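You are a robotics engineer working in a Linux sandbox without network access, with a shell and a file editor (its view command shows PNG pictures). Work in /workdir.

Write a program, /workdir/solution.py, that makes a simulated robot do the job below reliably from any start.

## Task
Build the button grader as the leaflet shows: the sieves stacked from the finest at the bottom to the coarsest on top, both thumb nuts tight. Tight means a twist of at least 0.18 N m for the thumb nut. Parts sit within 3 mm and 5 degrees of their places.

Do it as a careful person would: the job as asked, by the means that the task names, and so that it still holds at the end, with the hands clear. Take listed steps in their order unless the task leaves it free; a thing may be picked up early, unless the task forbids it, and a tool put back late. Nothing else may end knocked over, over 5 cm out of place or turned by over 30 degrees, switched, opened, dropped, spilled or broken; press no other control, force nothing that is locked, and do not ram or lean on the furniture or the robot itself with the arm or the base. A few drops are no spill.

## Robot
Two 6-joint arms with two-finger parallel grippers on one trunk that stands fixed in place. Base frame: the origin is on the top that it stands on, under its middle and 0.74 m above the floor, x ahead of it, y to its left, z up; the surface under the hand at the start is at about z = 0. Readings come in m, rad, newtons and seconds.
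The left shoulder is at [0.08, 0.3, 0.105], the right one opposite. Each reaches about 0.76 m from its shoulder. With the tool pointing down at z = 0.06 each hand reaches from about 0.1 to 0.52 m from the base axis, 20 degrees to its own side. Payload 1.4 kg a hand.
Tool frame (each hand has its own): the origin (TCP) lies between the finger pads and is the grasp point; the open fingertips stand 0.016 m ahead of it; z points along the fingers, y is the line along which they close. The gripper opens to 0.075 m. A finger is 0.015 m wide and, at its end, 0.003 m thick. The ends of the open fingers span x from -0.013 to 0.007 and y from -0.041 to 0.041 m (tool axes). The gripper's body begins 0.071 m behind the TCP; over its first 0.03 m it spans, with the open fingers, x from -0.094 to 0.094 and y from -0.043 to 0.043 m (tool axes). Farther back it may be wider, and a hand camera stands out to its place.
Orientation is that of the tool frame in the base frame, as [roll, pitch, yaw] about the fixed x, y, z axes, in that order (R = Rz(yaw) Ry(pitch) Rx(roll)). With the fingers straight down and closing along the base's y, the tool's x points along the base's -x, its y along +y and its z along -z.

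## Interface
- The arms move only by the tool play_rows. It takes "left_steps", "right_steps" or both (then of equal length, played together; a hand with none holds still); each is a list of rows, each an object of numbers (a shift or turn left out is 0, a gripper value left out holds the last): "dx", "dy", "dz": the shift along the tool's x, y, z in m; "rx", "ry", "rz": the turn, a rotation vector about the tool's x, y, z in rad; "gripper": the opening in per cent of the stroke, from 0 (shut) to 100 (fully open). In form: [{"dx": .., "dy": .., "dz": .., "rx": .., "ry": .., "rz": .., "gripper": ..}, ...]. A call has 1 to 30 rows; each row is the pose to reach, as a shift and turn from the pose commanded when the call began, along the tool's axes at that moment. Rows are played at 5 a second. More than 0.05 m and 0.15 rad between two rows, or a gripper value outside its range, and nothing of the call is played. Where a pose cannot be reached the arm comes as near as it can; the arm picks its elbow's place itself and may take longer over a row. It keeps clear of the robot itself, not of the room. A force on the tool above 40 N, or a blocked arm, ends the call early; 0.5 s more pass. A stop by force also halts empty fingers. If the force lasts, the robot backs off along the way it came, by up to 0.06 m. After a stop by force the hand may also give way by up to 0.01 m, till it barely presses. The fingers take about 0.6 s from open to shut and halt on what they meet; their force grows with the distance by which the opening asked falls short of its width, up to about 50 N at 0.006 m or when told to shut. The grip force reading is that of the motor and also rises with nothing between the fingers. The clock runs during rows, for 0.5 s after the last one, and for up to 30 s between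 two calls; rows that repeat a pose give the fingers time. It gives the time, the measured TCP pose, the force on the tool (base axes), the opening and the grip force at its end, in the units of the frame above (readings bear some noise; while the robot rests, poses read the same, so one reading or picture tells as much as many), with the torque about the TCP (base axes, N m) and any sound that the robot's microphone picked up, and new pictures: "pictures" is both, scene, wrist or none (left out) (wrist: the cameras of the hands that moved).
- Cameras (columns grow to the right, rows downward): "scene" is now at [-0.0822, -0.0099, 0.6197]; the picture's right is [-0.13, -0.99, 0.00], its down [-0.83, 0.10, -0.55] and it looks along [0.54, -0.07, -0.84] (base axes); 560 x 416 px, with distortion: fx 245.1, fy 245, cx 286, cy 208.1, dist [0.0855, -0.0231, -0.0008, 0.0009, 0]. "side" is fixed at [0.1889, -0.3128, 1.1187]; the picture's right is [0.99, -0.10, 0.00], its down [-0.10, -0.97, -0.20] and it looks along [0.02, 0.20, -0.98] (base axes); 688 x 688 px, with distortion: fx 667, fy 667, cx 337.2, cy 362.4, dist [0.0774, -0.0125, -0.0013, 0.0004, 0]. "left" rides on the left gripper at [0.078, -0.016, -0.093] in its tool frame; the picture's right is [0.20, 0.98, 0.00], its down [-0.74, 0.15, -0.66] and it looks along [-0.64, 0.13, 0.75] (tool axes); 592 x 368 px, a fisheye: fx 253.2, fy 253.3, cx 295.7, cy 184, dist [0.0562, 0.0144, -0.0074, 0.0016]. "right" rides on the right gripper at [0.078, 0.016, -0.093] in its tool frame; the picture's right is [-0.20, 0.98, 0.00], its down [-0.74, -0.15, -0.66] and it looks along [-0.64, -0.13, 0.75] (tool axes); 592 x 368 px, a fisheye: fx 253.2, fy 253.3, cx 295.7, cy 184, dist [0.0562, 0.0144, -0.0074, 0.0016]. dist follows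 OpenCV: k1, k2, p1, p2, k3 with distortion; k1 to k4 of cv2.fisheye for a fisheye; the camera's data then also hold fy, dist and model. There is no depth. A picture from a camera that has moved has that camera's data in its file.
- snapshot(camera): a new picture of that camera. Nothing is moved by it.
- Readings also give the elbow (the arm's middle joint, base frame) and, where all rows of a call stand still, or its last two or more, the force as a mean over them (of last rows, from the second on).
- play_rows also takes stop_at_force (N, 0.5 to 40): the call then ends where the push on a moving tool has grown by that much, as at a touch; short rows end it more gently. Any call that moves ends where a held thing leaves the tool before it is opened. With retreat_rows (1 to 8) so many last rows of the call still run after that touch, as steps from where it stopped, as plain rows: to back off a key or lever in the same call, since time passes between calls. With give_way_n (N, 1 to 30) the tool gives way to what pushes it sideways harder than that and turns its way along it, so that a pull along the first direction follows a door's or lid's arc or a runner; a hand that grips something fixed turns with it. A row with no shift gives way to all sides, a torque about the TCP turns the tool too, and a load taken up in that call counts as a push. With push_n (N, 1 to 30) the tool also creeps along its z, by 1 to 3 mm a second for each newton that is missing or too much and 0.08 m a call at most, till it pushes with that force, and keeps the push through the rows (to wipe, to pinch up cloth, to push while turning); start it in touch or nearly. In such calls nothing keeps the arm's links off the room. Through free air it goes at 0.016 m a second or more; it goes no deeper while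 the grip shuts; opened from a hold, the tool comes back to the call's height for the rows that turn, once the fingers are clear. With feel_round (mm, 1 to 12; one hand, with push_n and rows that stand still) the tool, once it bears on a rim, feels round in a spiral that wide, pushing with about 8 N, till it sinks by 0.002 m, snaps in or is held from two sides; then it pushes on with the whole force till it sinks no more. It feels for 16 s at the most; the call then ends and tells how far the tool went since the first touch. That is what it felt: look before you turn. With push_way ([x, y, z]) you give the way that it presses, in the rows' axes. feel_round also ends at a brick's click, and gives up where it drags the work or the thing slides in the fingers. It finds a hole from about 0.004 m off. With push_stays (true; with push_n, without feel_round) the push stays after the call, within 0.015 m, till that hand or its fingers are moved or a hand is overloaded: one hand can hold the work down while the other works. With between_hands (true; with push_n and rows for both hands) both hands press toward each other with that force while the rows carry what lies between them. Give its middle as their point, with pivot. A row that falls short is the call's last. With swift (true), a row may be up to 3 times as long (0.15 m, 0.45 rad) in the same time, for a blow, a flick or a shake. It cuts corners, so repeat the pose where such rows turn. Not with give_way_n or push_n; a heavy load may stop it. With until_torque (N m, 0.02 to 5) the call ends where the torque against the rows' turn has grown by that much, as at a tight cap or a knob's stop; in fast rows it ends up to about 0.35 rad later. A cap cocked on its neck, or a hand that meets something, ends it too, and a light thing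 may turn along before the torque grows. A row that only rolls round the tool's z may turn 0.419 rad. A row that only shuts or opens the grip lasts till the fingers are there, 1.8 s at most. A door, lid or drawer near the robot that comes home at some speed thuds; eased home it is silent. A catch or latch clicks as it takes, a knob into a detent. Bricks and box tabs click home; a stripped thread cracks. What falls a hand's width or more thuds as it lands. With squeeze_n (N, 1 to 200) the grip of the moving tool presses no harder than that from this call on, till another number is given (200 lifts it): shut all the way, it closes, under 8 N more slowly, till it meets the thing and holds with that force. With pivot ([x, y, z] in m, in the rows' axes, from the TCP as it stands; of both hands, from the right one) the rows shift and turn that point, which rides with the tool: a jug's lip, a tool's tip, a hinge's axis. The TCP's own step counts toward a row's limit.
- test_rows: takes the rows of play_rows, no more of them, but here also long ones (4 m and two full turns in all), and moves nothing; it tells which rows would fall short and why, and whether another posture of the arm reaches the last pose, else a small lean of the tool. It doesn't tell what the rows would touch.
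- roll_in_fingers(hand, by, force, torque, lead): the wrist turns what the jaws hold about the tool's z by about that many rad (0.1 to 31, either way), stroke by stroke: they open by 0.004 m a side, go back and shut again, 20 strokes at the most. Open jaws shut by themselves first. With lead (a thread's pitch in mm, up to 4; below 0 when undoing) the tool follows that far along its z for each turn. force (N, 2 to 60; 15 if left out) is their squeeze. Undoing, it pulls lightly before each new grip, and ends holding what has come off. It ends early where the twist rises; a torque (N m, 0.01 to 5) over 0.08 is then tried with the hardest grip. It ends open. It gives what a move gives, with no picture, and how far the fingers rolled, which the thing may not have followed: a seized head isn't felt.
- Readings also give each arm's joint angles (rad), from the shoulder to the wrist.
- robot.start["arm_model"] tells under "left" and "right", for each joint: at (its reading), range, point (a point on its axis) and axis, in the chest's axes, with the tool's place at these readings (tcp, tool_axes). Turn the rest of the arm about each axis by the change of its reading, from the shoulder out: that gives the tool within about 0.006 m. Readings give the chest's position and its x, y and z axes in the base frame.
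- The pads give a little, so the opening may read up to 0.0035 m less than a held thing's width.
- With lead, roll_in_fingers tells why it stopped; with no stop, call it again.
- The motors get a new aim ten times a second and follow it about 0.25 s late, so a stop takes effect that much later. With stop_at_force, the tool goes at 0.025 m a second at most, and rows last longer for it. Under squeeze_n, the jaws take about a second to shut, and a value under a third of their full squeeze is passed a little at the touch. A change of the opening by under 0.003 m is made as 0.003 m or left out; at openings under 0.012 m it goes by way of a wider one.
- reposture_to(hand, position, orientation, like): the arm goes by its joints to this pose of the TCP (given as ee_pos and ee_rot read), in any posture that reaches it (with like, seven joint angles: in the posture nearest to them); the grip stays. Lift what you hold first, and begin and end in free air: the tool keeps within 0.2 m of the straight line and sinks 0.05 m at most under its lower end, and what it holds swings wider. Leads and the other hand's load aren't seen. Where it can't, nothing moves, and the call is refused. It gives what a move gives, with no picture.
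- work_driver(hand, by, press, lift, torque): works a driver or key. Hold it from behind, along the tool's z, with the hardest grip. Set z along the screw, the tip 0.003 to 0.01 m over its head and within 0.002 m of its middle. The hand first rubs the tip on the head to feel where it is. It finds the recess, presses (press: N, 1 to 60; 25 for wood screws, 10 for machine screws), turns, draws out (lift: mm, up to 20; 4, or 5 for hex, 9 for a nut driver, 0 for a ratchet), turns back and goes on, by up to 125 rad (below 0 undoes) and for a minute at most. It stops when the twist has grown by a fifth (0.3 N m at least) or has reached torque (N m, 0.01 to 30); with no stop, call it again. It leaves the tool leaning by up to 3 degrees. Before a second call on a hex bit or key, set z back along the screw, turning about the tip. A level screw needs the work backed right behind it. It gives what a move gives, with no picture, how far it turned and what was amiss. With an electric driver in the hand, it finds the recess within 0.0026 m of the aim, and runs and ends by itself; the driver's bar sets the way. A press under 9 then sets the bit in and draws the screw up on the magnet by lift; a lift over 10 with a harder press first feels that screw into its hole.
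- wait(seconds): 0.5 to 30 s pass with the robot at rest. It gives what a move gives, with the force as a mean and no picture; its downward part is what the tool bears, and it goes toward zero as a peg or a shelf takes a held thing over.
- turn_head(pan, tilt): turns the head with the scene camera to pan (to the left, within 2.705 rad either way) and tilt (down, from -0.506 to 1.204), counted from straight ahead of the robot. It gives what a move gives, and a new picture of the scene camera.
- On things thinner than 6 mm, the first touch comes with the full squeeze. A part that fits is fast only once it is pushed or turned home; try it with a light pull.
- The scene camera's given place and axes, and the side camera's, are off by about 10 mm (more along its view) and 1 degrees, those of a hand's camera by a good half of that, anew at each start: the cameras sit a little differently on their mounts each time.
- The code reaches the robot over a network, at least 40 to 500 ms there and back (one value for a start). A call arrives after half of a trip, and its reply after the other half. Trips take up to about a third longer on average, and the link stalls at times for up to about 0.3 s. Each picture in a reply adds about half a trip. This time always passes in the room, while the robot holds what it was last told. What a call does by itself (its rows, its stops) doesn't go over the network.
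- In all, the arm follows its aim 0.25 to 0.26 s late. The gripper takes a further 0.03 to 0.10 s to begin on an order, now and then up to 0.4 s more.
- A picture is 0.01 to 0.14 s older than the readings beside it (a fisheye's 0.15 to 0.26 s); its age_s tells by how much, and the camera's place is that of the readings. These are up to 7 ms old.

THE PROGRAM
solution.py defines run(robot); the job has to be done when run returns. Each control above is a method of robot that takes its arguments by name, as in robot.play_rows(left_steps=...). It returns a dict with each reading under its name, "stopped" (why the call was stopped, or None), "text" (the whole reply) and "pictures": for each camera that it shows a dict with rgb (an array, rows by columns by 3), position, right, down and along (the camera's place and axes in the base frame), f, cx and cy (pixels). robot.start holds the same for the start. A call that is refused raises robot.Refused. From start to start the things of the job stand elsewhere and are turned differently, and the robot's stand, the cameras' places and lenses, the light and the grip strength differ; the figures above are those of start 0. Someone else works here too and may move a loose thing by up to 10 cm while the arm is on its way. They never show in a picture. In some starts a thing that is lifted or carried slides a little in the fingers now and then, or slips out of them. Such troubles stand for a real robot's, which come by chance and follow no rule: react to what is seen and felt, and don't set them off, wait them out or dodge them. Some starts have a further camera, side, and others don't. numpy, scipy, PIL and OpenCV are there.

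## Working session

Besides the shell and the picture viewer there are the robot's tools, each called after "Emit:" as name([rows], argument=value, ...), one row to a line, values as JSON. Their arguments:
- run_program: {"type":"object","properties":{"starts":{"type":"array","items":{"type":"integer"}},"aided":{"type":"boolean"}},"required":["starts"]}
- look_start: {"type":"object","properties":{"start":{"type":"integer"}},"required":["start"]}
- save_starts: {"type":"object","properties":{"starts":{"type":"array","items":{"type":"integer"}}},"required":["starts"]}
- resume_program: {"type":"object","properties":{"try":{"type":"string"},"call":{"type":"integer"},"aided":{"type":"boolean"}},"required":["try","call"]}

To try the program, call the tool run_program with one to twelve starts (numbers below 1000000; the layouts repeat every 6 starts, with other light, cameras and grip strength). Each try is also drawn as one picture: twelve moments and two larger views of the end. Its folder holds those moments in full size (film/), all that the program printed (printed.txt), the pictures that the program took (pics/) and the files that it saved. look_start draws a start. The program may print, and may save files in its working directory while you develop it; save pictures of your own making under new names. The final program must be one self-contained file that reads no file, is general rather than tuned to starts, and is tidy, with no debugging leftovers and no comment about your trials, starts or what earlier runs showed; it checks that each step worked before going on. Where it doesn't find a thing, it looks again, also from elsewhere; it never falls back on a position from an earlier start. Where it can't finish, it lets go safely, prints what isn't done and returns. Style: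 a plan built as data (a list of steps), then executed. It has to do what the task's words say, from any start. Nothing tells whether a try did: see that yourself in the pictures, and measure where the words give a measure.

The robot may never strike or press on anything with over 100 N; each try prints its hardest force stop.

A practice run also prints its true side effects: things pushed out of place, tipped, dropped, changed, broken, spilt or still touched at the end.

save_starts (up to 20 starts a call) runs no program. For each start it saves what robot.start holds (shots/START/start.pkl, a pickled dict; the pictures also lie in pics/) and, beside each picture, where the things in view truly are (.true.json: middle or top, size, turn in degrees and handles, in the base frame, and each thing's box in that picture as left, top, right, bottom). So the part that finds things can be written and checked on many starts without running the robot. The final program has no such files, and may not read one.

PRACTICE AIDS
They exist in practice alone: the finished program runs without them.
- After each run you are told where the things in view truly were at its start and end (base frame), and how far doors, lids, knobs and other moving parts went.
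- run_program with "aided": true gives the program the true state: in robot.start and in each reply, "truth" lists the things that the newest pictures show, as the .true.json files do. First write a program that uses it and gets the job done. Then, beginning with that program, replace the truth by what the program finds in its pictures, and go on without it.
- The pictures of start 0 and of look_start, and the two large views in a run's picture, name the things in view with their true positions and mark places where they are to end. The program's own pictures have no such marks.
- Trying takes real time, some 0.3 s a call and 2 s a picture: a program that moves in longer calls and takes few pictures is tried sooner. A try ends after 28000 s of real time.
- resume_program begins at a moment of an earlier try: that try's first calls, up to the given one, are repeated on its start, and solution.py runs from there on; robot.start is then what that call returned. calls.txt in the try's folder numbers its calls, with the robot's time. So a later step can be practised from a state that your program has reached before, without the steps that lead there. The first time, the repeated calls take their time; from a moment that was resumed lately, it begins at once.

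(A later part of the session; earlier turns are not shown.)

Emit:
run_program(starts=[73,58,59,60,62,63,64,65,66,67,68,69], aided=true)

```text
start 73: the program ran to its end; ended at 1470 s after 772 calls; force stops 0; side effects: none; picture: runs/038_start73/film.png
truly, at the start (base frame, m): grader base middle [0.246, -0.065, 0.118], turned -96.0 degrees; catch pan middle [0.212, -0.249, 0.013], turned -85.0 degrees; sieve middle [0.369, 0.258, 0.015], turned -111.0 degrees; sieve middle [0.223, -0.397, 0.015], turned -115.0 degrees; sieve middle [0.206, 0.129, 0.015], turned -90.0 degrees; sieve middle [0.407, -0.262, 0.015], turned -88.0 degrees; sieve middle [0.216, 0.269, 0.015], turned -89.0 degrees; sieve middle [0.368, 0.13, 0.015], turned -72.0 degrees; grader lid middle [0.366, -0.397, 0.014], turned -89.0 degrees; clamp bar middle [0.409, -0.083, 0.007], turned -96.0 degrees; rubber washer middle [0.369, 0.392, 0.005], turned -63.0 degrees; rubber washer middle [0.317, -0.476, 0.005], turned -95.0 degrees; thumb nut middle [0.28, 0.367, 0.009], turned -84.0 degrees; thumb nut middle [0.195, -0.517, 0.009], turned -121.0 degrees; leaflet middle [0.554, 0.213, 0.133], turned -90.0 degrees
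truly, at the end (base frame, m): grader base middle [0.247, -0.065, 0.118], turned -96.0 degrees; catch pan middle [0.247, -0.065, 0.022], turned -45.0 degrees; sieve middle [0.246, -0.065, 0.044], turned -161.0 degrees; sieve middle [0.246, -0.064, 0.068], turned -4.0 degrees; sieve middle [0.246, -0.064, 0.092], turned -111.0 degrees; sieve middle [0.245, -0.065, 0.116], turned -39.0 degrees; sieve middle [0.245, -0.065, 0.14], turned -154.0 degrees; sieve middle [0.246, -0.065, 0.164], turned -99.0 degrees; grader lid middle [0.246, -0.065, 0.187], turned -22.0 degrees; clamp bar middle [0.246, -0.065, 0.21], turned -96.0 degrees; rubber washer middle [0.256, 0.02, 0.221], turned 174.0 degrees; rubber washer middle [0.237, -0.15, 0.222], turned -1.0 degrees; thumb nut middle [0.256, 0.021, 0.235], turned -143.0 degrees; thumb nut middle [0.237, -0.15, 0.243], turned -70.0 degrees; leaflet middle [0.554, 0.213, 0.133], turned -90.0 degrees
truly, parts that move: light switch rocker turns from -7 (shut) to 7 (open) degrees: 7 at the start, 7 to 7 on the way, 7 at the end
[202] Trying to stack the blue sieve: FORCED put-back.
[395] Trying to put the left washer on: FORCED put-back.
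[522] Trying to start the left nut: FORCED nut not seen at 8.0.
[542] Trying to start the right nut: FORCED put-back.
[651] Trying to tighten the left nut: FORCED nut not seen at 4.8.
[731] Trying to tighten the left nut: FORCED nut not seen at 0.7.
[772] The grader is built.
[772] END t=1470 pics=192 cpu=163 real=4274

start 58: the program ran to its end; ended at 1496 s after 787 calls; force stops 0; side effects: none; picture: runs/038_start58/film.png
truly, at the start (base frame, m): grader base middle [0.327, 0.084, 0.118], turned -82.0 degrees; catch pan middle [0.145, 0.019, 0.013], turned -97.0 degrees; sieve middle [0.418, 0.41, 0.015], turned -117.0 degrees; sieve middle [0.171, -0.245, 0.015], turned -90.0 degrees; sieve middle [0.281, 0.279, 0.015], turned -88.0 degrees; sieve middle [0.49, -0.094, 0.015], turned -74.0 degrees; sieve middle [0.199, 0.406, 0.015], turned -82.0 degrees; sieve middle [0.418, 0.28, 0.015], turned -72.0 degrees; grader lid middle [0.427, -0.231, 0.014], turned -98.0 degrees; clamp bar middle [0.453, 0.088, 0.007], turned -92.0 degrees; rubber washer middle [0.361, 0.558, 0.005], turned -116.0 degrees; rubber washer middle [0.325, -0.284, 0.005], turned -111.0 degrees; thumb nut middle [0.263, 0.511, 0.009], turned -121.0 degrees; thumb nut middle [0.245, -0.355, 0.009], turned -121.0 degrees; leaflet middle [0.615, 0.366, 0.133], turned -94.0 degrees
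truly, at the end (base frame, m): grader base middle [0.328, 0.084, 0.118], turned -82.0 degrees; catch pan middle [0.327, 0.084, 0.022], turned -70.0 degrees; sieve middle [0.327, 0.084, 0.044], turned 148.0 degrees; sieve middle [0.327, 0.083, 0.068], turned -22.0 degrees; sieve middle [0.327, 0.084, 0.092], turned -77.0 degrees; sieve middle [0.327, 0.084, 0.116], turned -25.0 degrees; sieve middle [0.327, 0.084, 0.14], turned 168.0 degrees; sieve middle [0.327, 0.085, 0.164], turned -91.0 degrees; grader lid middle [0.328, 0.085, 0.187], turned -60.0 degrees; clamp bar middle [0.327, 0.084, 0.21], turned -82.0 degrees; rubber washer middle [0.316, 0.169, 0.221], turned 138.0 degrees; rubber washer middle [0.339, -0.001, 0.222], turned -28.0 degrees; thumb nut middle [0.316, 0.169, 0.235], turned -169.0 degrees; thumb nut middle [0.339, -0.001, 0.243], turned -70.0 degrees; leaflet middle [0.615, 0.366, 0.133], turned -94.0 degrees
truly, parts that move: light switch rocker turns from -7 (shut) to 7 (open) degrees: 7 at the start, 7 to 7 on the way, 7 at the end
[192] Trying to stack the blue sieve: FORCED put-back.
[396] Trying to put the left washer on: FORCED put-back.
[522] Trying to start the left nut: FORCED nut not seen at 8.0.
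[540] Trying to start the right nut: FORCED put-back.
[654] Trying to tighten the left nut: FORCED nut not seen at 4.7.
[741] Trying to tighten the left nut: FORCED nut not seen at 0.6.
[787] The grader is built.
[787] END t=1495 pics=195 cpu=161 real=4389

start 59: the program ran to its end; ended at 1518 s after 858 calls; force stops 0; side effects: none; picture: runs/038_start59/film.png
truly, at the start (base frame, m): grader base middle [0.282, -0.072, 0.118], turned -91.0 degrees; catch pan middle [0.248, -0.253, 0.013], turned -96.0 degrees; sieve middle [0.368, 0.26, 0.015], turned -117.0 degrees; sieve middle [0.212, -0.4, 0.015], turned -100.0 degrees; sieve middle [0.228, 0.121, 0.015], turned -87.0 degrees; sieve middle [0.426, -0.24, 0.015], turned -75.0 degrees; sieve middle [0.224, 0.295, 0.015], turned -91.0 degrees; sieve middle [0.368, 0.13, 0.015], turned -72.0 degrees; grader lid middle [0.398, -0.384, 0.014], turned -72.0 degrees; clamp bar middle [0.398, -0.06, 0.007], turned -90.0 degrees; rubber washer middle [0.345, 0.406, 0.005], turned -60.0 degrees; rubber washer middle [0.394, -0.494, 0.005], turned -129.0 degrees; thumb nut middle [0.28, 0.383, 0.009], turned -71.0 degrees; thumb nut middle [0.315, -0.502, 0.009], turned -75.0 degrees; leaflet middle [0.548, 0.197, 0.133], turned -90.0 degrees
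truly, at the end (base frame, m): grader base middle [0.282, -0.072, 0.118], turned -91.0 degrees; catch pan middle [0.281, -0.072, 0.022], turned -115.0 degrees; sieve middle [0.281, -0.072, 0.044], turned -146.0 degrees; sieve middle [0.28, -0.073, 0.068], turned 3.0 degrees; sieve middle [0.281, -0.073, 0.092], turned -87.0 degrees; sieve middle [0.281, -0.072, 0.116], turned -22.0 degrees; sieve middle [0.28, -0.073, 0.14], turned -166.0 degrees; sieve middle [0.28, -0.072, 0.164], turned -103.0 degrees; grader lid middle [0.28, -0.072, 0.187], turned -15.0 degrees; clamp bar middle [0.281, -0.073, 0.21], turned -91.0 degrees; rubber washer middle [0.283, 0.014, 0.221], turned -156.0 degrees; rubber washer middle [0.28, -0.158, 0.222], turned -41.0 degrees; thumb nut middle [0.283, 0.014, 0.235], turned -134.0 degrees; thumb nut middle [0.28, -0.158, 0.243], turned -48.0 degrees; leaflet middle [0.548, 0.197, 0.133], turned -90.0 degrees
truly, parts that move: light switch rocker turns from -7 (shut) to 7 (open) degrees: 7 at the start, 7 to 7 on the way, 7 at the end
[191] Trying to stack the blue sieve: FORCED put-back.
[344] Trying to put the bar over the studs: the bar is no longer where it was.
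[424] Trying to put the left washer on: FORCED put-back.
[572] Trying to start the left nut: FORCED nut not seen at 8.0.
[589] Trying to start the right nut: FORCED put-back.
[696] Trying to tighten the left nut: FORCED nut not seen at 4.9.
[786] Trying to tighten the left nut: FORCED nut not seen at 0.7.
[858] The grader is built.
[858] END t=1518 pics=215 cpu=188 real=4626

start 60: the program ran to its end; ended at 2190 s after 1116 calls; force stops 0; side effects: none; picture: runs/038_start60/film.png
truly, at the start (base frame, m): grader base middle [0.27, -0.057, 0.118], turned -90.0 degrees; catch pan middle [0.182, -0.241, 0.013], turned -84.0 degrees; sieve middle [0.368, 0.26, 0.015], turned -117.0 degrees; sieve middle [0.212, -0.414, 0.015], turned -89.0 degrees; sieve middle [0.233, 0.13, 0.015], turned -99.0 degrees; sieve middle [0.381, -0.248, 0.015], turned -93.0 degrees; sieve middle [0.214, 0.289, 0.015], turned -74.0 degrees; sieve middle [0.368, 0.13, 0.015], turned -72.0 degrees; grader lid middle [0.383, -0.391, 0.014], turned -82.0 degrees; clamp bar middle [0.41, -0.058, 0.007], turned -95.0 degrees; rubber washer middle [0.391, 0.391, 0.005], turned -82.0 degrees; rubber washer middle [0.48, -0.417, 0.005], turned -75.0 degrees; thumb nut middle [0.273, 0.393, 0.009], turned -114.0 degrees; thumb nut middle [0.231, -0.505, 0.009], turned -110.0 degrees; leaflet middle [0.569, 0.242, 0.133], turned -88.0 degrees
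truly, at the end (base frame, m): grader base middle [0.269, -0.057, 0.118], turned -90.0 degrees; catch pan middle [0.269, -0.056, 0.022], turned -26.0 degrees; sieve middle [0.269, -0.056, 0.044], turned -156.0 degrees; sieve middle [0.269, -0.057, 0.068], turned 16.0 degrees; sieve middle [0.268, -0.057, 0.092], turned -128.0 degrees; sieve middle [0.268, -0.058, 0.116], turned -19.0 degrees; sieve middle [0.268, -0.058, 0.14], turned -130.0 degrees; sieve middle [0.269, -0.057, 0.164], turned -112.0 degrees; grader lid middle [0.27, -0.057, 0.187], turned -22.0 degrees; clamp bar middle [0.269, -0.056, 0.21], turned -90.0 degrees; rubber washer middle [0.269, 0.03, 0.222], turned 150.0 degrees; rubber washer middle [0.27, -0.142, 0.222], turned 16.0 degrees; thumb nut middle [0.269, 0.029, 0.24], turned 64.0 degrees; thumb nut middle [0.27, -0.143, 0.243], turned -72.0 degrees; leaflet middle [0.569, 0.242, 0.133], turned -88.0 degrees
truly, parts that move: light switch rocker turns from -7 (shut) to 7 (open) degrees: 7 at the start, 7 to 7 on the way, 7 at the end
[189] Trying to stack the blue sieve: FORCED put-back.
[266] Trying to stack the orange sieve: the orange sieve does not sit right.
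[423] Trying to put the left washer on: FORCED put-back.
[560] Trying to start the left nut: FORCED nut not seen at 8.0.
[578] Trying to start the right nut: FORCED put-back.
[686] Trying to tighten the left nut: FORCED nut not seen at 4.8.
[694] Trying to tighten the left nut: the left nut is no longer where it was.
[777] Trying to tighten the left nut: the left nut is nowhere to be seen.
[862] Trying to tighten the left nut: the left nut is nowhere to be seen.
[946] Trying to tighten the left nut: the left nut is nowhere to be seen.
[1030] Trying to tighten the left nut: the left nut is nowhere to be seen.
[1114] Trying to tighten the left nut: the left nut is nowhere to be seen.
[1116] Not done: tighten the left nut.
[1116] END t=2190 pics=313 cpu=306 real=4901

start 62: the program ran to its end; ended at 1525 s after 786 calls; force stops 0; side effects: none; picture: runs/038_start62/film.png
truly, at the start (base frame, m): grader base middle [0.281, -0.058, 0.118], turned -89.0 degrees; catch pan middle [0.191, -0.259, 0.013], turned -67.0 degrees; sieve middle [0.368, 0.26, 0.015], turned -117.0 degrees; sieve middle [0.21, -0.407, 0.015], turned -95.0 degrees; sieve middle [0.217, 0.121, 0.015], turned -95.0 degrees; sieve middle [0.413, -0.253, 0.015], turned -77.0 degrees; sieve middle [0.18, 0.249, 0.015], turned -80.0 degrees; sieve middle [0.368, 0.13, 0.015], turned -72.0 degrees; grader lid middle [0.394, -0.392, 0.014], turned -94.0 degrees; clamp bar middle [0.446, -0.055, 0.007], turned -77.0 degrees; rubber washer middle [0.346, 0.388, 0.005], turned -84.0 degrees; rubber washer middle [0.492, -0.457, 0.005], turned -102.0 degrees; thumb nut middle [0.248, 0.367, 0.009], turned -75.0 degrees; thumb nut middle [0.304, -0.5, 0.009], turned -120.0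 degrees; leaflet middle [0.576, 0.311, 0.133], turned -90.0 degrees
truly, at the end (base frame, m): grader base middle [0.281, -0.058, 0.118], turned -89.0 degrees; catch pan middle [0.281, -0.058, 0.022], turned -9.0 degrees; sieve middle [0.281, -0.058, 0.044], turned -160.0 degrees; sieve middle [0.281, -0.057, 0.068], turned 9.0 degrees; sieve middle [0.28, -0.057, 0.092], turned -110.0 degrees; sieve middle [0.28, -0.057, 0.116], turned -10.0 degrees; sieve middle [0.28, -0.057, 0.14], turned -140.0 degrees; sieve middle [0.28, -0.057, 0.164], turned -103.0 degrees; grader lid middle [0.28, -0.058, 0.187], turned -34.0 degrees; clamp bar middle [0.28, -0.057, 0.21], turned -89.0 degrees; rubber washer middle [0.279, 0.029, 0.221], turned -178.0 degrees; rubber washer middle [0.282, -0.143, 0.222], turned -13.0 degrees; thumb nut middle [0.279, 0.028, 0.235], turned -147.0 degrees; thumb nut middle [0.282, -0.144, 0.243], turned -125.0 degrees; leaflet middle [0.576, 0.311, 0.133], turned -90.0 degrees
truly, parts that move: light switch rocker turns from -7 (shut) to 7 (open) degrees: 7 at the start, 7 to 7 on the way, 7 at the end
[182] Trying to stack the blue sieve: the blue sieve is no longer where it was.
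[195] Trying to stack the blue sieve: FORCED put-back.
[411] Trying to put the left washer on: FORCED put-back.
[534] Trying to start the left nut: FORCED nut not seen at 8.0.
[553] Trying to start the right nut: FORCED put-back.
[665] Trying to tighten the left nut: FORCED nut not seen at 4.9.
[746] Trying to tighten the left nut: FORCED nut not seen at 0.7.
[786] The grader is built.
[786] END t=1524 pics=198 cpu=168 real=4359

start 63: the program ran to its end; ended at 1948 s after 942 calls; force stops 0; side effects: none; picture: runs/038_start63/film.png
truly, at the start (base frame, m): grader base middle [0.235, -0.069, 0.118], turned -93.0 degrees; catch pan middle [0.207, -0.255, 0.013], turned -96.0 degrees; sieve middle [0.368, 0.26, 0.015], turned -117.0 degrees; sieve middle [0.21, -0.388, 0.015], turned -101.0 degrees; sieve middle [0.233, 0.13, 0.015], turned -99.0 degrees; sieve middle [0.505, -0.119, 0.015], turned -107.0 degrees; sieve middle [0.219, 0.296, 0.015], turned -76.0 degrees; sieve middle [0.373, 0.131, 0.015], turned -76.0 degrees; grader lid middle [0.37, -0.364, 0.014], turned -63.0 degrees; clamp bar middle [0.383, -0.15, 0.007], turned -91.0 degrees; rubber washer middle [0.383, 0.36, 0.005], turned -91.0 degrees; rubber washer middle [0.523, -0.388, 0.005], turned -124.0 degrees; thumb nut middle [0.326, 0.399, 0.009], turned -83.0 degrees; thumb nut middle [0.2, -0.483, 0.009], turned -76.0 degrees; leaflet middle [0.556, 0.263, 0.133], turned -90.0 degrees
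truly, at the end (base frame, m): grader base middle [0.235, -0.069, 0.118], turned -93.0 degrees; catch pan middle [0.236, -0.069, 0.022], turned -57.0 degrees; sieve middle [0.235, -0.069, 0.044], turned -165.0 degrees; sieve middle [0.234, -0.069, 0.068], turned -2.0 degrees; sieve middle [0.234, -0.069, 0.092], turned -100.0 degrees; sieve middle [0.234, -0.069, 0.116], turned -69.0 degrees; sieve middle [0.233, -0.068, 0.14], turned -156.0 degrees; sieve middle [0.234, -0.068, 0.164], turned -105.0 degrees; grader lid middle [0.234, -0.068, 0.187], turned 6.0 degrees; clamp bar middle [0.235, -0.069, 0.21], turned -94.0 degrees; rubber washer middle [0.241, 0.016, 0.222], turned -156.0 degrees; rubber washer middle [0.23, -0.156, 0.222], turned -39.0 degrees; thumb nut middle [0.24, 0.017, 0.243], turned 166.0 degrees; thumb nut middle [0.2, -0.483, 0.009], turned -76.0 degrees; leaflet middle [0.556, 0.263, 0.133], turned -90.0 degrees
truly, parts that move: light switch rocker turns from -7 (shut) to 7 (open) degrees: 7 at the start, 7 to 7 on the way, 7 at the end
[199] Trying to stack the blue sieve: FORCED put-back.
[397] Trying to put the left washer on: FORCED put-back.
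[526] Trying to start the left nut: FORCED nut not seen at 8.0.
[533] Trying to start the left nut: the left nut is no longer where it was.
[614] Trying to start the left nut: the left nut is nowhere to be seen.
[695] Trying to start the left nut: the left nut is nowhere to be seen.
[777] Trying to start the left nut: the left nut is nowhere to be seen.
[858] Trying to start the left nut: the left nut is nowhere to be seen.
[940] Trying to start the left nut: the left nut is nowhere to be seen.
[942] Not done: start the left nut; start the right nut; tighten the left nut.
[942] END t=1948 pics=269 cpu=249 real=3853

start 64: the program ran to its end; ended at 2308 s after 1036 calls; force stops 1, the hardest at 40 N; side effects: none; picture: runs/038_start64/film.png
truly, at the start (base frame, m): grader base middle [0.327, 0.084, 0.118], turned -82.0 degrees; catch pan middle [0.145, 0.019, 0.013], turned -97.0 degrees; sieve middle [0.418, 0.41, 0.015], turned -117.0 degrees; sieve middle [0.171, -0.245, 0.015], turned -90.0 degrees; sieve middle [0.281, 0.279, 0.015], turned -88.0 degrees; sieve middle [0.49, -0.094, 0.015], turned -74.0 degrees; sieve middle [0.199, 0.406, 0.015], turned -82.0 degrees; sieve middle [0.418, 0.28, 0.015], turned -72.0 degrees; grader lid middle [0.427, -0.231, 0.014], turned -98.0 degrees; clamp bar middle [0.453, 0.088, 0.007], turned -92.0 degrees; rubber washer middle [0.361, 0.558, 0.005], turned -116.0 degrees; rubber washer middle [0.325, -0.284, 0.005], turned -111.0 degrees; thumb nut middle [0.263, 0.511, 0.009], turned -121.0 degrees; thumb nut middle [0.245, -0.355, 0.009], turned -121.0 degrees; leaflet middle [0.615, 0.366, 0.133], turned -94.0 degrees
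truly, at the end (base frame, m): grader base middle [0.141, 0.052, 0.118], turned -80.0 degrees; catch pan middle [0.142, 0.051, 0.022], turned -85.0 degrees; sieve middle [0.344, 0.038, 0.049], turned 9.0 degrees; sieve middle [0.347, 0.01, 0.05], turned -173.0 degrees; sieve middle [0.349, -0.014, 0.05], turned -173.0 degrees; sieve middle [0.352, -0.038, 0.05], turned -173.0 degrees; sieve middle [0.36, -0.098, 0.015], turned 54.0 degrees; sieve middle [0.34, -0.16, 0.049], turned 169.0 degrees; grader lid middle [0.361, -0.233, 0.014], turned -177.0 degrees; clamp bar middle [0.141, 0.051, 0.21], turned -80.0 degrees; rubber washer middle [0.126, 0.136, 0.221], turned -111.0 degrees; rubber washer middle [0.294, -0.011, 0.005], turned -164.0 degrees; thumb nut middle [0.126, 0.136, 0.235], turned -167.0 degrees; thumb nut middle [0.156, -0.033, 0.243], turned -13.0 degrees
truly, parts that move: light switch rocker turns from -7 (shut) to 7 (open) degrees: 7 at the start, 7 to 7 on the way, 7 at the end
[203] Trying to stack the blue sieve: FORCED put-back.
[393] Trying to put the left washer on: the left washer is no longer where it was.
[413] Trying to put the left washer on: FORCED put-back.
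[428] Trying to put the left washer on: the left washer is no longer where it was.
[441] Trying to put the left washer on: the left washer is no longer where it was.
[571] Trying to start the left nut: FORCED nut not seen at 8.0.
[589] Trying to start the right nut: FORCED put-back.
[658] Trying to start the right nut: the right arm was stopped: stopped in row 19 (right hand): the force on the tool passed its limit at 40 N (the readings are from after the stop); the commanded pose is now the measured one.
[686] Trying to start the right nut: the right nut is no longer seen in the fingers.
[717] Trying to start the right nut: the right nut is no longer seen in the fingers.
[862] Trying to tighten the left nut: FORCED nut not seen at 4.8.
[993] Trying to tighten the left nut: FORCED nut not seen at 0.7.
[1036] The grader is built.
[1036] END t=2308 pics=260 cpu=232 real=5684

start 65: the program ran to its end; ended at 1435 s after 817 calls; force stops 0; side effects: none; picture: runs/038_start65/film.png
truly, at the start (base frame, m): grader base middle [0.282, -0.072, 0.118], turned -91.0 degrees; catch pan middle [0.248, -0.253, 0.013], turned -96.0 degrees; sieve middle [0.368, 0.26, 0.015], turned -117.0 degrees; sieve middle [0.212, -0.4, 0.015], turned -100.0 degrees; sieve middle [0.228, 0.121, 0.015], turned -87.0 degrees; sieve middle [0.426, -0.24, 0.015], turned -75.0 degrees; sieve middle [0.224, 0.295, 0.015], turned -91.0 degrees; sieve middle [0.368, 0.13, 0.015], turned -72.0 degrees; grader lid middle [0.398, -0.384, 0.014], turned -72.0 degrees; clamp bar middle [0.398, -0.06, 0.007], turned -90.0 degrees; rubber washer middle [0.345, 0.406, 0.005], turned -60.0 degrees; rubber washer middle [0.394, -0.494, 0.005], turned -129.0 degrees; thumb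 nut middle [0.28, 0.383, 0.009], turned -71.0 degrees; thumb nut middle [0.315, -0.502, 0.009], turned -75.0 degrees; leaflet middle [0.548, 0.197, 0.133], turned -90.0 degrees
truly, at the end (base frame, m): grader base middle [0.282, -0.072, 0.118], turned -91.0 degrees; catch pan middle [0.282, -0.072, 0.022], turned -54.0 degrees; sieve middle [0.282, -0.072, 0.044], turned -163.0 degrees; sieve middle [0.281, -0.072, 0.068], turned 1.0 degrees; sieve middle [0.281, -0.072, 0.092], turned -87.0 degrees; sieve middle [0.281, -0.072, 0.116], turned -50.0 degrees; sieve middle [0.281, -0.072, 0.14], turned -166.0 degrees; sieve middle [0.281, -0.072, 0.164], turned -101.0 degrees; grader lid middle [0.282, -0.072, 0.187], turned -14.0 degrees; clamp bar middle [0.282, -0.072, 0.21], turned -91.0 degrees; rubber washer middle [0.283, 0.013, 0.221], turned -151.0 degrees; rubber washer middle [0.28, -0.158, 0.222], turned -28.0 degrees; thumb nut middle [0.284, 0.014, 0.235], turned -145.0 degrees; thumb nut middle [0.28, -0.158, 0.243], turned -47.0 degrees; leaflet middle [0.548, 0.197, 0.133], turned -90.0 degrees
truly, parts that move: light switch rocker turns from -7 (shut) to 7 (open) degrees: 7 at the start, 7 to 7 on the way, 7 at the end
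[42] Trying to set the pan into the ring: the pan is no longer where it was.
[58] Trying to set the pan into the ring: the fingers missed the pan.
[75] Trying to set the pan into the ring: the fingers missed the pan.
[220] Trying to stack the blue sieve: FORCED put-back.
[421] Trying to put the left washer on: FORCED put-back.
[560] Trying to start the left nut: FORCED nut not seen at 8.0.
[578] Trying to start the right nut: FORCED put-back.
[676] Trying to tighten the left nut: FORCED nut not seen at 4.7.
[757] Trying to tighten the left nut: FORCED nut not seen at 0.7.
[817] The grader is built.
[817] END t=1435 pics=201 cpu=172 real=4163

start 66: the program ran to its end; ended at 1498 s after 856 calls; force stops 0; side effects: none; picture: runs/038_start66/film.png
truly, at the start (base frame, m): grader base middle [0.27, -0.057, 0.118], turned -90.0 degrees; catch pan middle [0.182, -0.241, 0.013], turned -84.0 degrees; sieve middle [0.368, 0.26, 0.015], turned -117.0 degrees; sieve middle [0.212, -0.414, 0.015], turned -89.0 degrees; sieve middle [0.233, 0.13, 0.015], turned -99.0 degrees; sieve middle [0.381, -0.248, 0.015], turned -93.0 degrees; sieve middle [0.214, 0.289, 0.015], turned -74.0 degrees; sieve middle [0.368, 0.13, 0.015], turned -72.0 degrees; grader lid middle [0.383, -0.391, 0.014], turned -82.0 degrees; clamp bar middle [0.41, -0.058, 0.007], turned -95.0 degrees; rubber washer middle [0.391, 0.391, 0.005], turned -82.0 degrees; rubber washer middle [0.48, -0.417, 0.005], turned -75.0 degrees; thumb nut middle [0.273, 0.393, 0.009], turned -114.0 degrees; thumb nut middle [0.231, -0.505, 0.009], turned -110.0 degrees; leaflet middle [0.569, 0.242, 0.133], turned -88.0 degrees
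truly, at the end (base frame, m): grader base middle [0.268, -0.057, 0.118], turned -89.0 degrees; catch pan middle [0.268, -0.057, 0.022], turned -27.0 degrees; sieve middle [0.267, -0.057, 0.044], turned -158.0 degrees; sieve middle [0.267, -0.058, 0.068], turned 14.0 degrees; sieve middle [0.267, -0.057, 0.092], turned -112.0 degrees; sieve middle [0.268, -0.057, 0.116], turned -50.0 degrees; sieve middle [0.268, -0.056, 0.14], turned -161.0 degrees; sieve middle [0.268, -0.056, 0.164], turned -101.0 degrees; grader lid middle [0.268, -0.056, 0.187], turned -22.0 degrees; clamp bar middle [0.268, -0.058, 0.21], turned -89.0 degrees; rubber washer middle [0.266, 0.029, 0.221], turned 155.0 degrees; rubber washer middle [0.27, -0.144, 0.222], turned 18.0 degrees; thumb nut middle [0.266, 0.029, 0.235], turned 158.0 degrees; thumb nut middle [0.27, -0.143, 0.243], turned -70.0 degrees; leaflet middle [0.569, 0.242, 0.133], turned -88.0 degrees
truly, parts that move: light switch rocker turns from -7 (shut) to 7 (open) degrees: 7 at the start, 7 to 7 on the way, 7 at the end
[195] Trying to stack the blue sieve: FORCED put-back.
[398] Trying to put the left washer on: FORCED put-back.
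[532] Trying to start the left nut: FORCED nut not seen at 8.0.
[554] Trying to start the right nut: FORCED put-back.
[699] Trying to tighten the left nut: FORCED nut not seen at 5.0.
[800] Trying to tighten the left nut: FORCED nut not seen at 0.8.
[856] The grader is built.
[856] END t=1498 pics=217 cpu=182 real=4499

start 67: the program ran to its end; ended at 1479 s after 833 calls; force stops 0; side effects: none; picture: runs/038_start67/film.png
truly, at the start (base frame, m): grader base middle [0.246, -0.065, 0.118], turned -96.0 degrees; catch pan middle [0.212, -0.249, 0.013], turned -85.0 degrees; sieve middle [0.369, 0.258, 0.015], turned -111.0 degrees; sieve middle [0.223, -0.397, 0.015], turned -115.0 degrees; sieve middle [0.206, 0.129, 0.015], turned -90.0 degrees; sieve middle [0.407, -0.262, 0.015], turned -88.0 degrees; sieve middle [0.216, 0.269, 0.015], turned -89.0 degrees; sieve middle [0.368, 0.13, 0.015], turned -72.0 degrees; grader lid middle [0.366, -0.397, 0.014], turned -89.0 degrees; clamp bar middle [0.409, -0.083, 0.007], turned -96.0 degrees; rubber washer middle [0.369, 0.392, 0.005], turned -63.0 degrees; rubber washer middle [0.317, -0.476, 0.005], turned -95.0 degrees; thumb nut middle [0.28, 0.367, 0.009], turned -84.0 degrees; thumb nut middle [0.195, -0.517, 0.009], turned -121.0 degrees; leaflet middle [0.554, 0.213, 0.133], turned -90.0 degrees
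truly, at the end (base frame, m): grader base middle [0.246, -0.065, 0.118], turned -96.0 degrees; catch pan middle [0.245, -0.065, 0.022], turned -45.0 degrees; sieve middle [0.245, -0.065, 0.044], turned -146.0 degrees; sieve middle [0.245, -0.064, 0.068], turned -4.0 degrees; sieve middle [0.245, -0.064, 0.092], turned -112.0 degrees; sieve middle [0.246, -0.065, 0.116], turned -132.0 degrees; sieve middle [0.246, -0.065, 0.14], turned -157.0 degrees; sieve middle [0.246, -0.065, 0.164], turned -89.0 degrees; grader lid middle [0.246, -0.065, 0.187], turned -24.0 degrees; clamp bar middle [0.246, -0.065, 0.21], turned -96.0 degrees; rubber washer middle [0.254, 0.021, 0.221], turned -124.0 degrees; rubber washer middle [0.237, -0.15, 0.222], turned 2.0 degrees; thumb nut middle [0.255, 0.021, 0.235], turned -146.0 degrees; thumb nut middle [0.236, -0.15, 0.243], turned -86.0 degrees; leaflet middle [0.554, 0.213, 0.133], turned -90.0 degrees
truly, parts that move: light switch rocker turns from -7 (shut) to 7 (open) degrees: 7 at the start, 7 to 7 on the way, 7 at the end
[196] Trying to stack the blue sieve: FORCED put-back.
[410] Trying to put the left washer on: FORCED put-back.
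[550] Trying to start the left nut: FORCED nut not seen at 8.0.
[570] Trying to start the right nut: FORCED put-back.
[679] Trying to tighten the left nut: FORCED nut not seen at 5.0.
[778] Trying to tighten the left nut: FORCED nut not seen at 0.7.
[833] The grader is built.
[833] END t=1479 pics=201 cpu=165 real=4438

start 68: the program ran to its end; ended at 1550 s after 811 calls; force stops 0; side effects: none; picture: runs/038_start68/film.png
truly, at the start (base frame, m): grader base middle [0.281, -0.058, 0.118], turned -89.0 degrees; catch pan middle [0.191, -0.259, 0.013], turned -67.0 degrees; sieve middle [0.368, 0.26, 0.015], turned -117.0 degrees; sieve middle [0.21, -0.407, 0.015], turned -95.0 degrees; sieve middle [0.217, 0.121, 0.015], turned -95.0 degrees; sieve middle [0.413, -0.253, 0.015], turned -77.0 degrees; sieve middle [0.18, 0.249, 0.015], turned -80.0 degrees; sieve middle [0.368, 0.13, 0.015], turned -72.0 degrees; grader lid middle [0.394, -0.392, 0.014], turned -94.0 degrees; clamp bar middle [0.446, -0.055, 0.007], turned -77.0 degrees; rubber washer middle [0.346, 0.388, 0.005], turned -84.0 degrees; rubber washer middle [0.492, -0.457, 0.005], turned -102.0 degrees; thumb nut middle [0.248, 0.367, 0.009], turned -75.0 degrees; thumb nut middle [0.304, -0.5, 0.009], turned -120.0 degrees; leaflet middle [0.576, 0.311, 0.133], turned -90.0 degrees
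truly, at the end (base frame, m): grader base middle [0.281, -0.058, 0.118], turned -89.0 degrees; catch pan middle [0.281, -0.057, 0.022], turned -10.0 degrees; sieve middle [0.281, -0.057, 0.044], turned -161.0 degrees; sieve middle [0.28, -0.057, 0.068], turned 23.0 degrees; sieve middle [0.28, -0.057, 0.092], turned -110.0 degrees; sieve middle [0.28, -0.057, 0.116], turned -18.0 degrees; sieve middle [0.28, -0.057, 0.14], turned -138.0 degrees; sieve middle [0.281, -0.057, 0.164], turned -97.0 degrees; grader lid middle [0.281, -0.057, 0.187], turned -34.0 degrees; clamp bar middle [0.281, -0.058, 0.21], turned -89.0 degrees; rubber washer middle [0.28, 0.028, 0.221], turned -145.0 degrees; rubber washer middle [0.282, -0.143, 0.222], turned -18.0 degrees; thumb nut middle [0.28, 0.028, 0.235], turned -156.0 degrees; thumb nut middle [0.282, -0.144, 0.243], turned -95.0 degrees; leaflet middle [0.576, 0.311, 0.133], turned -90.0 degrees
truly, parts that move: light switch rocker turns from -7 (shut) to 7 (open) degrees: 7 at the start, 7 to 7 on the way, 7 at the end
[193] Trying to stack the blue sieve: FORCED put-back.
[402] Trying to put the left washer on: FORCED put-back.
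[547] Trying to start the left nut: FORCED nut not seen at 8.0.
[566] Trying to start the right nut: FORCED put-back.
[664] Trying to tighten the left nut: FORCED nut not seen at 5.0.
[744] Trying to tighten the left nut: FORCED nut not seen at 0.7.
[811] The grader is built.
[811] END t=1550 pics=203 cpu=177 real=4440

start 69: the program ran to its end; ended at 1559 s after 803 calls; force stops 0; side effects: none; picture: runs/038_start69/film.png
truly, at the start (base frame, m): grader base middle [0.235, -0.069, 0.118], turned -93.0 degrees; catch pan middle [0.207, -0.255, 0.013], turned -96.0 degrees; sieve middle [0.368, 0.26, 0.015], turned -117.0 degrees; sieve middle [0.21, -0.388, 0.015], turned -101.0 degrees; sieve middle [0.233, 0.13, 0.015], turned -99.0 degrees; sieve middle [0.505, -0.119, 0.015], turned -107.0 degrees; sieve middle [0.219, 0.296, 0.015], turned -76.0 degrees; sieve middle [0.373, 0.131, 0.015], turned -76.0 degrees; grader lid middle [0.37, -0.364, 0.014], turned -63.0 degrees; clamp bar middle [0.383, -0.15, 0.007], turned -91.0 degrees; rubber washer middle [0.383, 0.36, 0.005], turned -91.0 degrees; rubber washer middle [0.523, -0.388, 0.005], turned -124.0 degrees; thumb nut middle [0.326, 0.399, 0.009], turned -83.0 degrees; thumb nut middle [0.2, -0.483, 0.009], turned -76.0 degrees; leaflet middle [0.556, 0.263, 0.133], turned -90.0 degrees
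truly, at the end (base frame, m): grader base middle [0.235, -0.069, 0.118], turned -93.0 degrees; catch pan middle [0.235, -0.07, 0.022], turned -57.0 degrees; sieve middle [0.234, -0.069, 0.044], turned -165.0 degrees; sieve middle [0.235, -0.069, 0.068], turned -2.0 degrees; sieve middle [0.235, -0.069, 0.092], turned -101.0 degrees; sieve middle [0.235, -0.069, 0.116], turned -128.0 degrees; sieve middle [0.235, -0.069, 0.14], turned -152.0 degrees; sieve middle [0.235, -0.068, 0.164], turned -128.0 degrees; grader lid middle [0.235, -0.068, 0.187], turned 6.0 degrees; clamp bar middle [0.236, -0.07, 0.21], turned -93.0 degrees; rubber washer middle [0.241, 0.016, 0.221], turned 175.0 degrees; rubber washer middle [0.23, -0.155, 0.222], turned -41.0 degrees; thumb nut middle [0.24, 0.017, 0.235], turned -152.0 degrees; thumb nut middle [0.23, -0.155, 0.243], turned 23.0 degrees; leaflet middle [0.556, 0.263, 0.133], turned -90.0 degrees
truly, parts that move: light switch rocker turns from -7 (shut) to 7 (open) degrees: 7 at the start, 7 to 7 on the way, 7 at the end
[202] Trying to stack the blue sieve: FORCED put-back.
[410] Trying to put the left washer on: FORCED put-back.
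[542] Trying to start the left nut: FORCED nut not seen at 8.0.
[562] Trying to start the right nut: FORCED put-back.
[669] Trying to tighten the left nut: FORCED nut not seen at 4.7.
[759] Trying to tighten the left nut: FORCED nut not seen at 0.6.
[803] The grader is built.
[803] END t=1559 pics=198 cpu=156 real=4425
```

```bash
cd /workdir; cp dev/final_v3.py solution.py; for s in 73 58 59 60 62 63 64 65 66 67 68 69; do echo "== $s"; grep -h "FORCED base\|CHECKED\|look scene" runs/038_start$s/log.txt | grep -v "^\[19 " | cut -c1-150 | head -9; done
```

```text
== 73
[208 363s]    look scene base:0.89 | base [-5.3 -6.9  0.5] tilt 0.1/0 yaw -1.5; blue sieve [-10.0 -12.3  -0.2] tilt 0.0/0;
[208 363s] CHECKED base True [-5.3 -6.9  0.5] tilt 0.1/0 yaw -1.5
[401 691s]    look scene base:0.89 | base [-3.8 -6.4  0.6] tilt 0.1/0 yaw -1.3; left washer [ 7.2 -9.1 -0.2] tilt 0.0/0;
[401 691s] CHECKED base True [-3.8 -6.4  0.6] tilt 0.1/0 yaw -1.3
[546 953s] FORCED base error 0 8 1.9113279159235714
[548 954s]    look scene base:0.79 | base [-9.1 -6.2  0.6] tilt 0.1/0 yaw -1.2; right nut [-14.4  -7.8  -0.6] tilt 0.0/0;
[548 954s] CHECKED base True [-9.1 -6.2  0.6] tilt 0.1/0 yaw -1.2
== 58
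[198 347s]    look scene base:0.59 | base [4.4 2.7 0.4] tilt 0.1/0 yaw 0.0; blue sieve [ 8.1  3.6 -0.2] tilt 0.0/0;
[198 347s] CHECKED base True [4.4 2.7 0.4] tilt 0.1/0 yaw 0.0
[402 691s]    look scene base:0.59 | base [4.0 3.0 0.5] tilt 0.1/0 yaw 0.4; left washer [-1.0  4.9 -0.2] tilt 0.0/0;
[402 691s] CHECKED base True [4.0 3.0 0.5] tilt 0.1/0 yaw 0.4
[544 947s] FORCED base error 20 8 6.104530012914575
[546 948s]    look scene base:0.33 | base [-3.0 14.0  0.5] tilt 0.1/0 yaw 20.0; right nut [ 9.4  0.6 -0.6] tilt 0.0/0;
[548 950s]    look scene bar:0.29 pan:0.16 left nut:0.28 left washer:0.00 right washer:0.00 base:1.08 | base [-0.1  3.7  0.3] tilt 0.0/0 yaw 2.3; righ
[548 950s] CHECKED base True [-0.1  3.7  0.3] tilt 0.0/0 yaw 2.3
== 59
[197 333s]    look scene base:0.85 | base [ 2.4 -3.2  0.5] tilt 0.1/0 yaw -1.2; blue sieve [ 1.0 -6.5 -0.2] tilt 0.0/0;
[197 333s] CHECKED base True [ 2.4 -3.2  0.5] tilt 0.1/0 yaw -1.2
[430 693s]    look scene base:0.82 | base [ 3.3 -3.5  0.5] tilt 0.2/0 yaw -1.1; left washer [10.2 -6.2 -0.2] tilt 0.0/0;
[430 693s] CHECKED base True [ 3.3 -3.5  0.5] tilt 0.2/0 yaw -1.1
[593 950s] FORCED base error 8 20 2.5386554814750983
[595 951s]    look scene base:0.29 | base [-10.7 -19.0   0.6] tilt 0.2/0 yaw 6.8; right nut [-4.3 -2.8 -0.6] tilt 0.0/0;
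[597 953s]    look scene bar:0.31 lid:0.07 pan:0.09 right washer:0.10 base:1.11 | base [ 2.5 -3.4  0.3] tilt 0.0/0 yaw -1.1; right nut [-4.3 -2.8 -0.6
[597 953s] CHECKED base True [ 2.5 -3.4  0.3] tilt 0.0/0 yaw -1.1
== 60
[195 336s]    look scene base:0.89 | base [0.4 0.9 0.4] tilt 0.1/0 yaw 0.8; blue sieve [ 2.1  1.7 -0.2] tilt 0.0/0;
[195 336s] CHECKED base True [0.4 0.9 0.4] tilt 0.1/0 yaw 0.8
[429 729s]    look scene base:0.89 | base [0.9 1.4 0.5] tilt 0.1/0 yaw 0.7; left washer [-4.4  0.6 -0.2] tilt 0.0/0;
[429 729s] CHECKED base True [0.9 1.4 0.5] tilt 0.1/0 yaw 0.7
[582 984s] FORCED base error 8 8 1.5417114266719847
[584 985s]    look scene base:0.61 | base [-5.0  0.6  0.5] tilt 0.2/0 yaw 7.7; right nut [ 1.7 -0.7 -0.6] tilt 0.0/0;
[584 985s] CHECKED base True [-5.0  0.6  0.5] tilt 0.2/0 yaw 7.7
[697 1228s]    look scene base:0.88 pan:0.46 left washer:0.00 right washer:0.58 left nut:0.00 | base [2.8 1.0 0.5] tilt 0.2/0 yaw 0.5;
[781 1417s]    look scene base:0.87 pan:0.44 left washer:0.00 right washer:0.58 left nut:0.00 | base [1.8 1.1 0.5] tilt 0.2/0 yaw 0.7;
== 62
[201 363s]    look scene base:0.86 | base [-5.1 -1.8  0.4] tilt 0.1/0 yaw -0.6; blue sieve [-5.5 -5.6 -0.2] tilt 0.0/0;
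[201 363s] CHECKED base True [-5.1 -1.8  0.4] tilt 0.1/0 yaw -0.6
[417 736s]    look scene base:0.84 | base [-4.5 -2.0  0.5] tilt 0.1/0 yaw -0.8; left washer [ 0.8 -0.1 -0.2] tilt 0.0/0;
[417 736s] CHECKED base True [-4.5 -2.0  0.5] tilt 0.1/0 yaw -0.8
[557 994s] FORCED base error -20 8 5.756752291753161
[559 995s]    look scene base:0.43 | base [-11.3   7.0   0.6] tilt 0.2/0 yaw -21.0; right nut [-9.8 -5.0 -0.6] tilt 0.0/0;
[561 997s]    look scene bar:0.34 lid:0.18 pan:0.04 left nut:0.48 right washer:0.00 base:1.10 | base [-4.7 -1.5  0.3] tilt 0.0/0 yaw -0.5; right nut [
[561 997s] CHECKED base True [-4.7 -1.5  0.3] tilt 0.0/0 yaw -0.5
== 63
[205 373s]    look scene base:0.61 | base [ 1.5 -8.4  0.4] tilt 0.0/0 yaw -1.9; blue sieve [ -0.2 -16.4  -0.2] tilt 0.0/0;
[205 373s] CHECKED base True [ 1.5 -8.4  0.4] tilt 0.0/0 yaw -1.9
[403 721s]    look scene base:0.58 | base [ 2.2 -8.4  0.4] tilt 0.0/0 yaw -1.9; left washer [ 15.3 -13.0  -0.2] tilt 0.0/0;
[403 721s] CHECKED base True [ 2.2 -8.4  0.4] tilt 0.0/0 yaw -1.9
[536 971s]    look scene base:0.40 green sieve:0.60 lid:0.55 left washer:0.00 left nut:0.00 | base [ 3.5 -8.5  0.5] tilt 0.1/0 yaw -1.9;
[618 1167s]    look scene base:0.60 green sieve:0.60 lid:0.52 left washer:0.00 left nut:0.00 | base [ 1.7 -8.6  0.5] tilt 0.2/0 yaw -2.2;
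[699 1361s]    look scene base:0.57 lid:0.53 left washer:0.00 left nut:0.00 | base [ 1.4 -8.5  0.5] tilt 0.2/0 yaw -2.2;
[781 1557s]    look scene base:0.63 lid:0.53 left washer:0.00 left nut:0.00 | base [ 1.0 -8.4  0.5] tilt 0.2/0 yaw -2.3;
[862 1752s]    look scene base:0.69 lid:0.53 left washer:0.00 left nut:0.00 | base [ 0.8 -8.3  0.5] tilt 0.3/0 yaw -2.2;
== 64
[209 420s]    look scene base:0.90 | base [4.6 4.0 0.3] tilt 0.1/0 yaw 0.4; blue sieve [ 8.3  3.2 -0.2] tilt 0.0/0;
[209 420s] CHECKED base True [4.6 4.0 0.3] tilt 0.1/0 yaw 0.4
[419 834s]    look scene base:0.94 | base [4.0 3.3 0.4] tilt 0.1/0 yaw 0.1; left washer [-0.8  4.1 -0.2] tilt 0.0/0;
[419 834s] CHECKED base True [4.0 3.3 0.4] tilt 0.1/0 yaw 0.1
[593 1194s] FORCED base error -20 45 2.736330973780269
[595 1195s]    look scene base:0.04 | base [ -6.4 -47.6   0.3] tilt 0.0/0 yaw -19.8; right nut [ 9.5 -1.9 -0.6] tilt 0.0/0;
[597 1198s]    look scene bar:0.28 lid:0.23 pan:0.04 left nut:0.03 left washer:0.00 right washer:0.00 base:0.00 | right nut [ 9.5 -1.9 -0.6] tilt 0.0/
[600 1205s]    look scene bar:0.26 lid:0.12 pan:0.04 left nut:0.04 right nut:1.00 left washer:0.00 right washer:0.00 base:0.00 | right nut [ 8.4  2.4 
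[662 1386s]    look scene bar:0.00 lid:0.03 pan:0.04 left nut:0.01 right nut:1.00 left washer:0.00 right washer:0.00 base:1.13 | base [4.5 1.0 0.3] ti
== 65
[226 372s]    look scene base:0.86 | base [ 2.4 -2.7  0.4] tilt 0.0/0 yaw -0.9; blue sieve [ 1.5 -4.7 -0.2] tilt 0.0/0;
[226 372s] CHECKED base True [ 2.4 -2.7  0.4] tilt 0.0/0 yaw -0.9
[427 680s]    look scene base:0.86 | base [ 2.4 -4.0  0.5] tilt 0.0/0 yaw -0.9; left washer [10.9 -6.4 -0.2] tilt 0.0/0;
[427 680s] CHECKED base True [ 2.4 -4.0  0.5] tilt 0.0/0 yaw -0.9
[582 929s] FORCED base error 8 45 3.990118162822439
[584 930s]    look scene base:0.15 | base [ 41.4 -32.9   0.5] tilt 0.1/0 yaw 6.8; right nut [-4.8 -3.2 -0.6] tilt 0.0/0;
[586 932s]    look scene bar:0.00 pan:0.09 left nut:0.00 right nut:1.00 left washer:0.24 right washer:0.00 base:1.14 | base [ 2.4 -3.6  0.3] tilt 0.0/
[586 932s] CHECKED base True [ 2.4 -3.6  0.3] tilt 0.0/0 yaw -0.8
== 66
[201 334s]    look scene base:0.87 | base [0.9 0.6 0.4] tilt 0.1/0 yaw 0.8; blue sieve [ 3.4  0.4 -0.2] tilt 0.0/0;
[201 334s] CHECKED base True [0.9 0.6 0.4] tilt 0.1/0 yaw 0.8
[404 656s]    look scene base:0.82 | base [1.3 1.1 0.4] tilt 0.1/0 yaw 0.9; left washer [-3.5  1.4 -0.2] tilt 0.0/0;
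[404 656s] CHECKED base True [1.3 1.1 0.4] tilt 0.1/0 yaw 0.9
[558 914s] FORCED base error 20 20 5.860601365702808
[560 915s]    look scene base:0.34 | base [ 5.7 14.4  0.4] tilt 0.1/0 yaw 21.0; right nut [ 3.3 -0.4 -0.6] tilt 0.0/0;
[562 916s]    look scene green sieve:0.51 bar:0.33 lid:0.28 pan:0.13 left nut:0.36 right washer:0.00 base:1.13 | base [1.6 1.3 0.3] tilt 0.0/0 yaw 1.1
[562 916s] CHECKED base True [1.6 1.3 0.3] tilt 0.0/0 yaw 1.1
== 67
[202 335s]    look scene base:0.85 | base [-4.8 -7.0  0.5] tilt 0.0/0 yaw -1.4; blue sieve [-10.1 -13.1  -0.2] tilt 0.0/0;
[202 335s] CHECKED base True [-4.8 -7.0  0.5] tilt 0.0/0 yaw -1.4
[416 666s]    look scene base:0.77 | base [-3.4 -6.9  0.6] tilt 0.1/0 yaw -1.3; left washer [  5.3 -11.8  -0.2] tilt 0.0/0;
[416 666s] CHECKED base True [-3.4 -6.9  0.6] tilt 0.1/0 yaw -1.3
[574 928s] FORCED base error 20 45 0.22578024146865883
[576 929s]    look scene base:0.03 | base [ 2.9 41.2  0.6] tilt 0.1/0 yaw 18.3; right nut [-13.7  -6.5  -0.6] tilt 0.0/0;
[578 930s]    look scene bar:0.30 lid:0.23 pan:0.02 left nut:0.00 right washer:0.00 base:1.15 | base [-3.8 -7.0  0.3] tilt 0.0/0 yaw -1.4; right nut [
[578 930s] CHECKED base True [-3.8 -7.0  0.3] tilt 0.0/0 yaw -1.4
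== 68
[199 356s]    look scene base:0.53 | base [-6.2 -2.1  0.4] tilt 0.2/0 yaw -0.9; blue sieve [-8.2 -5.2 -0.2] tilt 0.0/0;
[199 356s] CHECKED base True [-6.2 -2.1  0.4] tilt 0.2/0 yaw -0.9
[408 715s]    look scene base:0.56 | base [-5.8 -2.1  0.5] tilt 0.2/0 yaw -0.9; left washer [ 1.7 -1.9 -0.2] tilt 0.0/0;
[408 715s] CHECKED base True [-5.8 -2.1  0.5] tilt 0.2/0 yaw -0.9
[570 997s] FORCED base error -20 45 2.736330973780269
[572 999s]    look scene base:0.03 | base [-24.1 -43.7   0.5] tilt 0.2/0 yaw -21.1; right nut [-11.2  -6.1  -0.6] tilt 0.0/0;
[574 1000s]    look scene bar:0.27 lid:0.16 pan:0.01 left nut:0.00 right nut:1.00 right washer:0.00 base:0.96 | base [-5.7 -2.5  0.3] tilt 0.0/0 yaw -
[574 1000s] CHECKED base True [-5.7 -2.5  0.3] tilt 0.0/0 yaw -0.9
== 69
[208 374s]    look scene base:0.89 | base [ 1.6 -8.3  0.4] tilt 0.1/0 yaw -1.9; blue sieve [ -0.3 -18.4  -0.2] tilt 0.0/0;
[208 374s] CHECKED base True [ 1.6 -8.3  0.4] tilt 0.1/0 yaw -1.9
[416 724s]    look scene base:0.89 | base [ 2.2 -8.4  0.5] tilt 0.1/0 yaw -2.0; left washer [ 16.9 -15.8  -0.2] tilt 0.0/0;
[416 724s] CHECKED base True [ 2.2 -8.4  0.5] tilt 0.1/0 yaw -2.0
[566 993s] FORCED base error -20 45 4.145484849475862
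[568 994s]    look scene base:0.06 | base [ 32.8 -39.8   0.4] tilt 0.1/0 yaw -21.9; right nut [-12.3  -6.5  -0.6] tilt 0.0/0;
[570 996s]    look scene bar:0.02 lid:0.00 pan:0.12 left nut:0.00 right nut:1.00 right washer:0.00 base:1.12 | base [ 2.4 -8.2  0.3] tilt 0.0/0 yaw -1
[570 996s] CHECKED base True [ 2.4 -8.2  0.3] tilt 0.0/0 yaw -1.9
```

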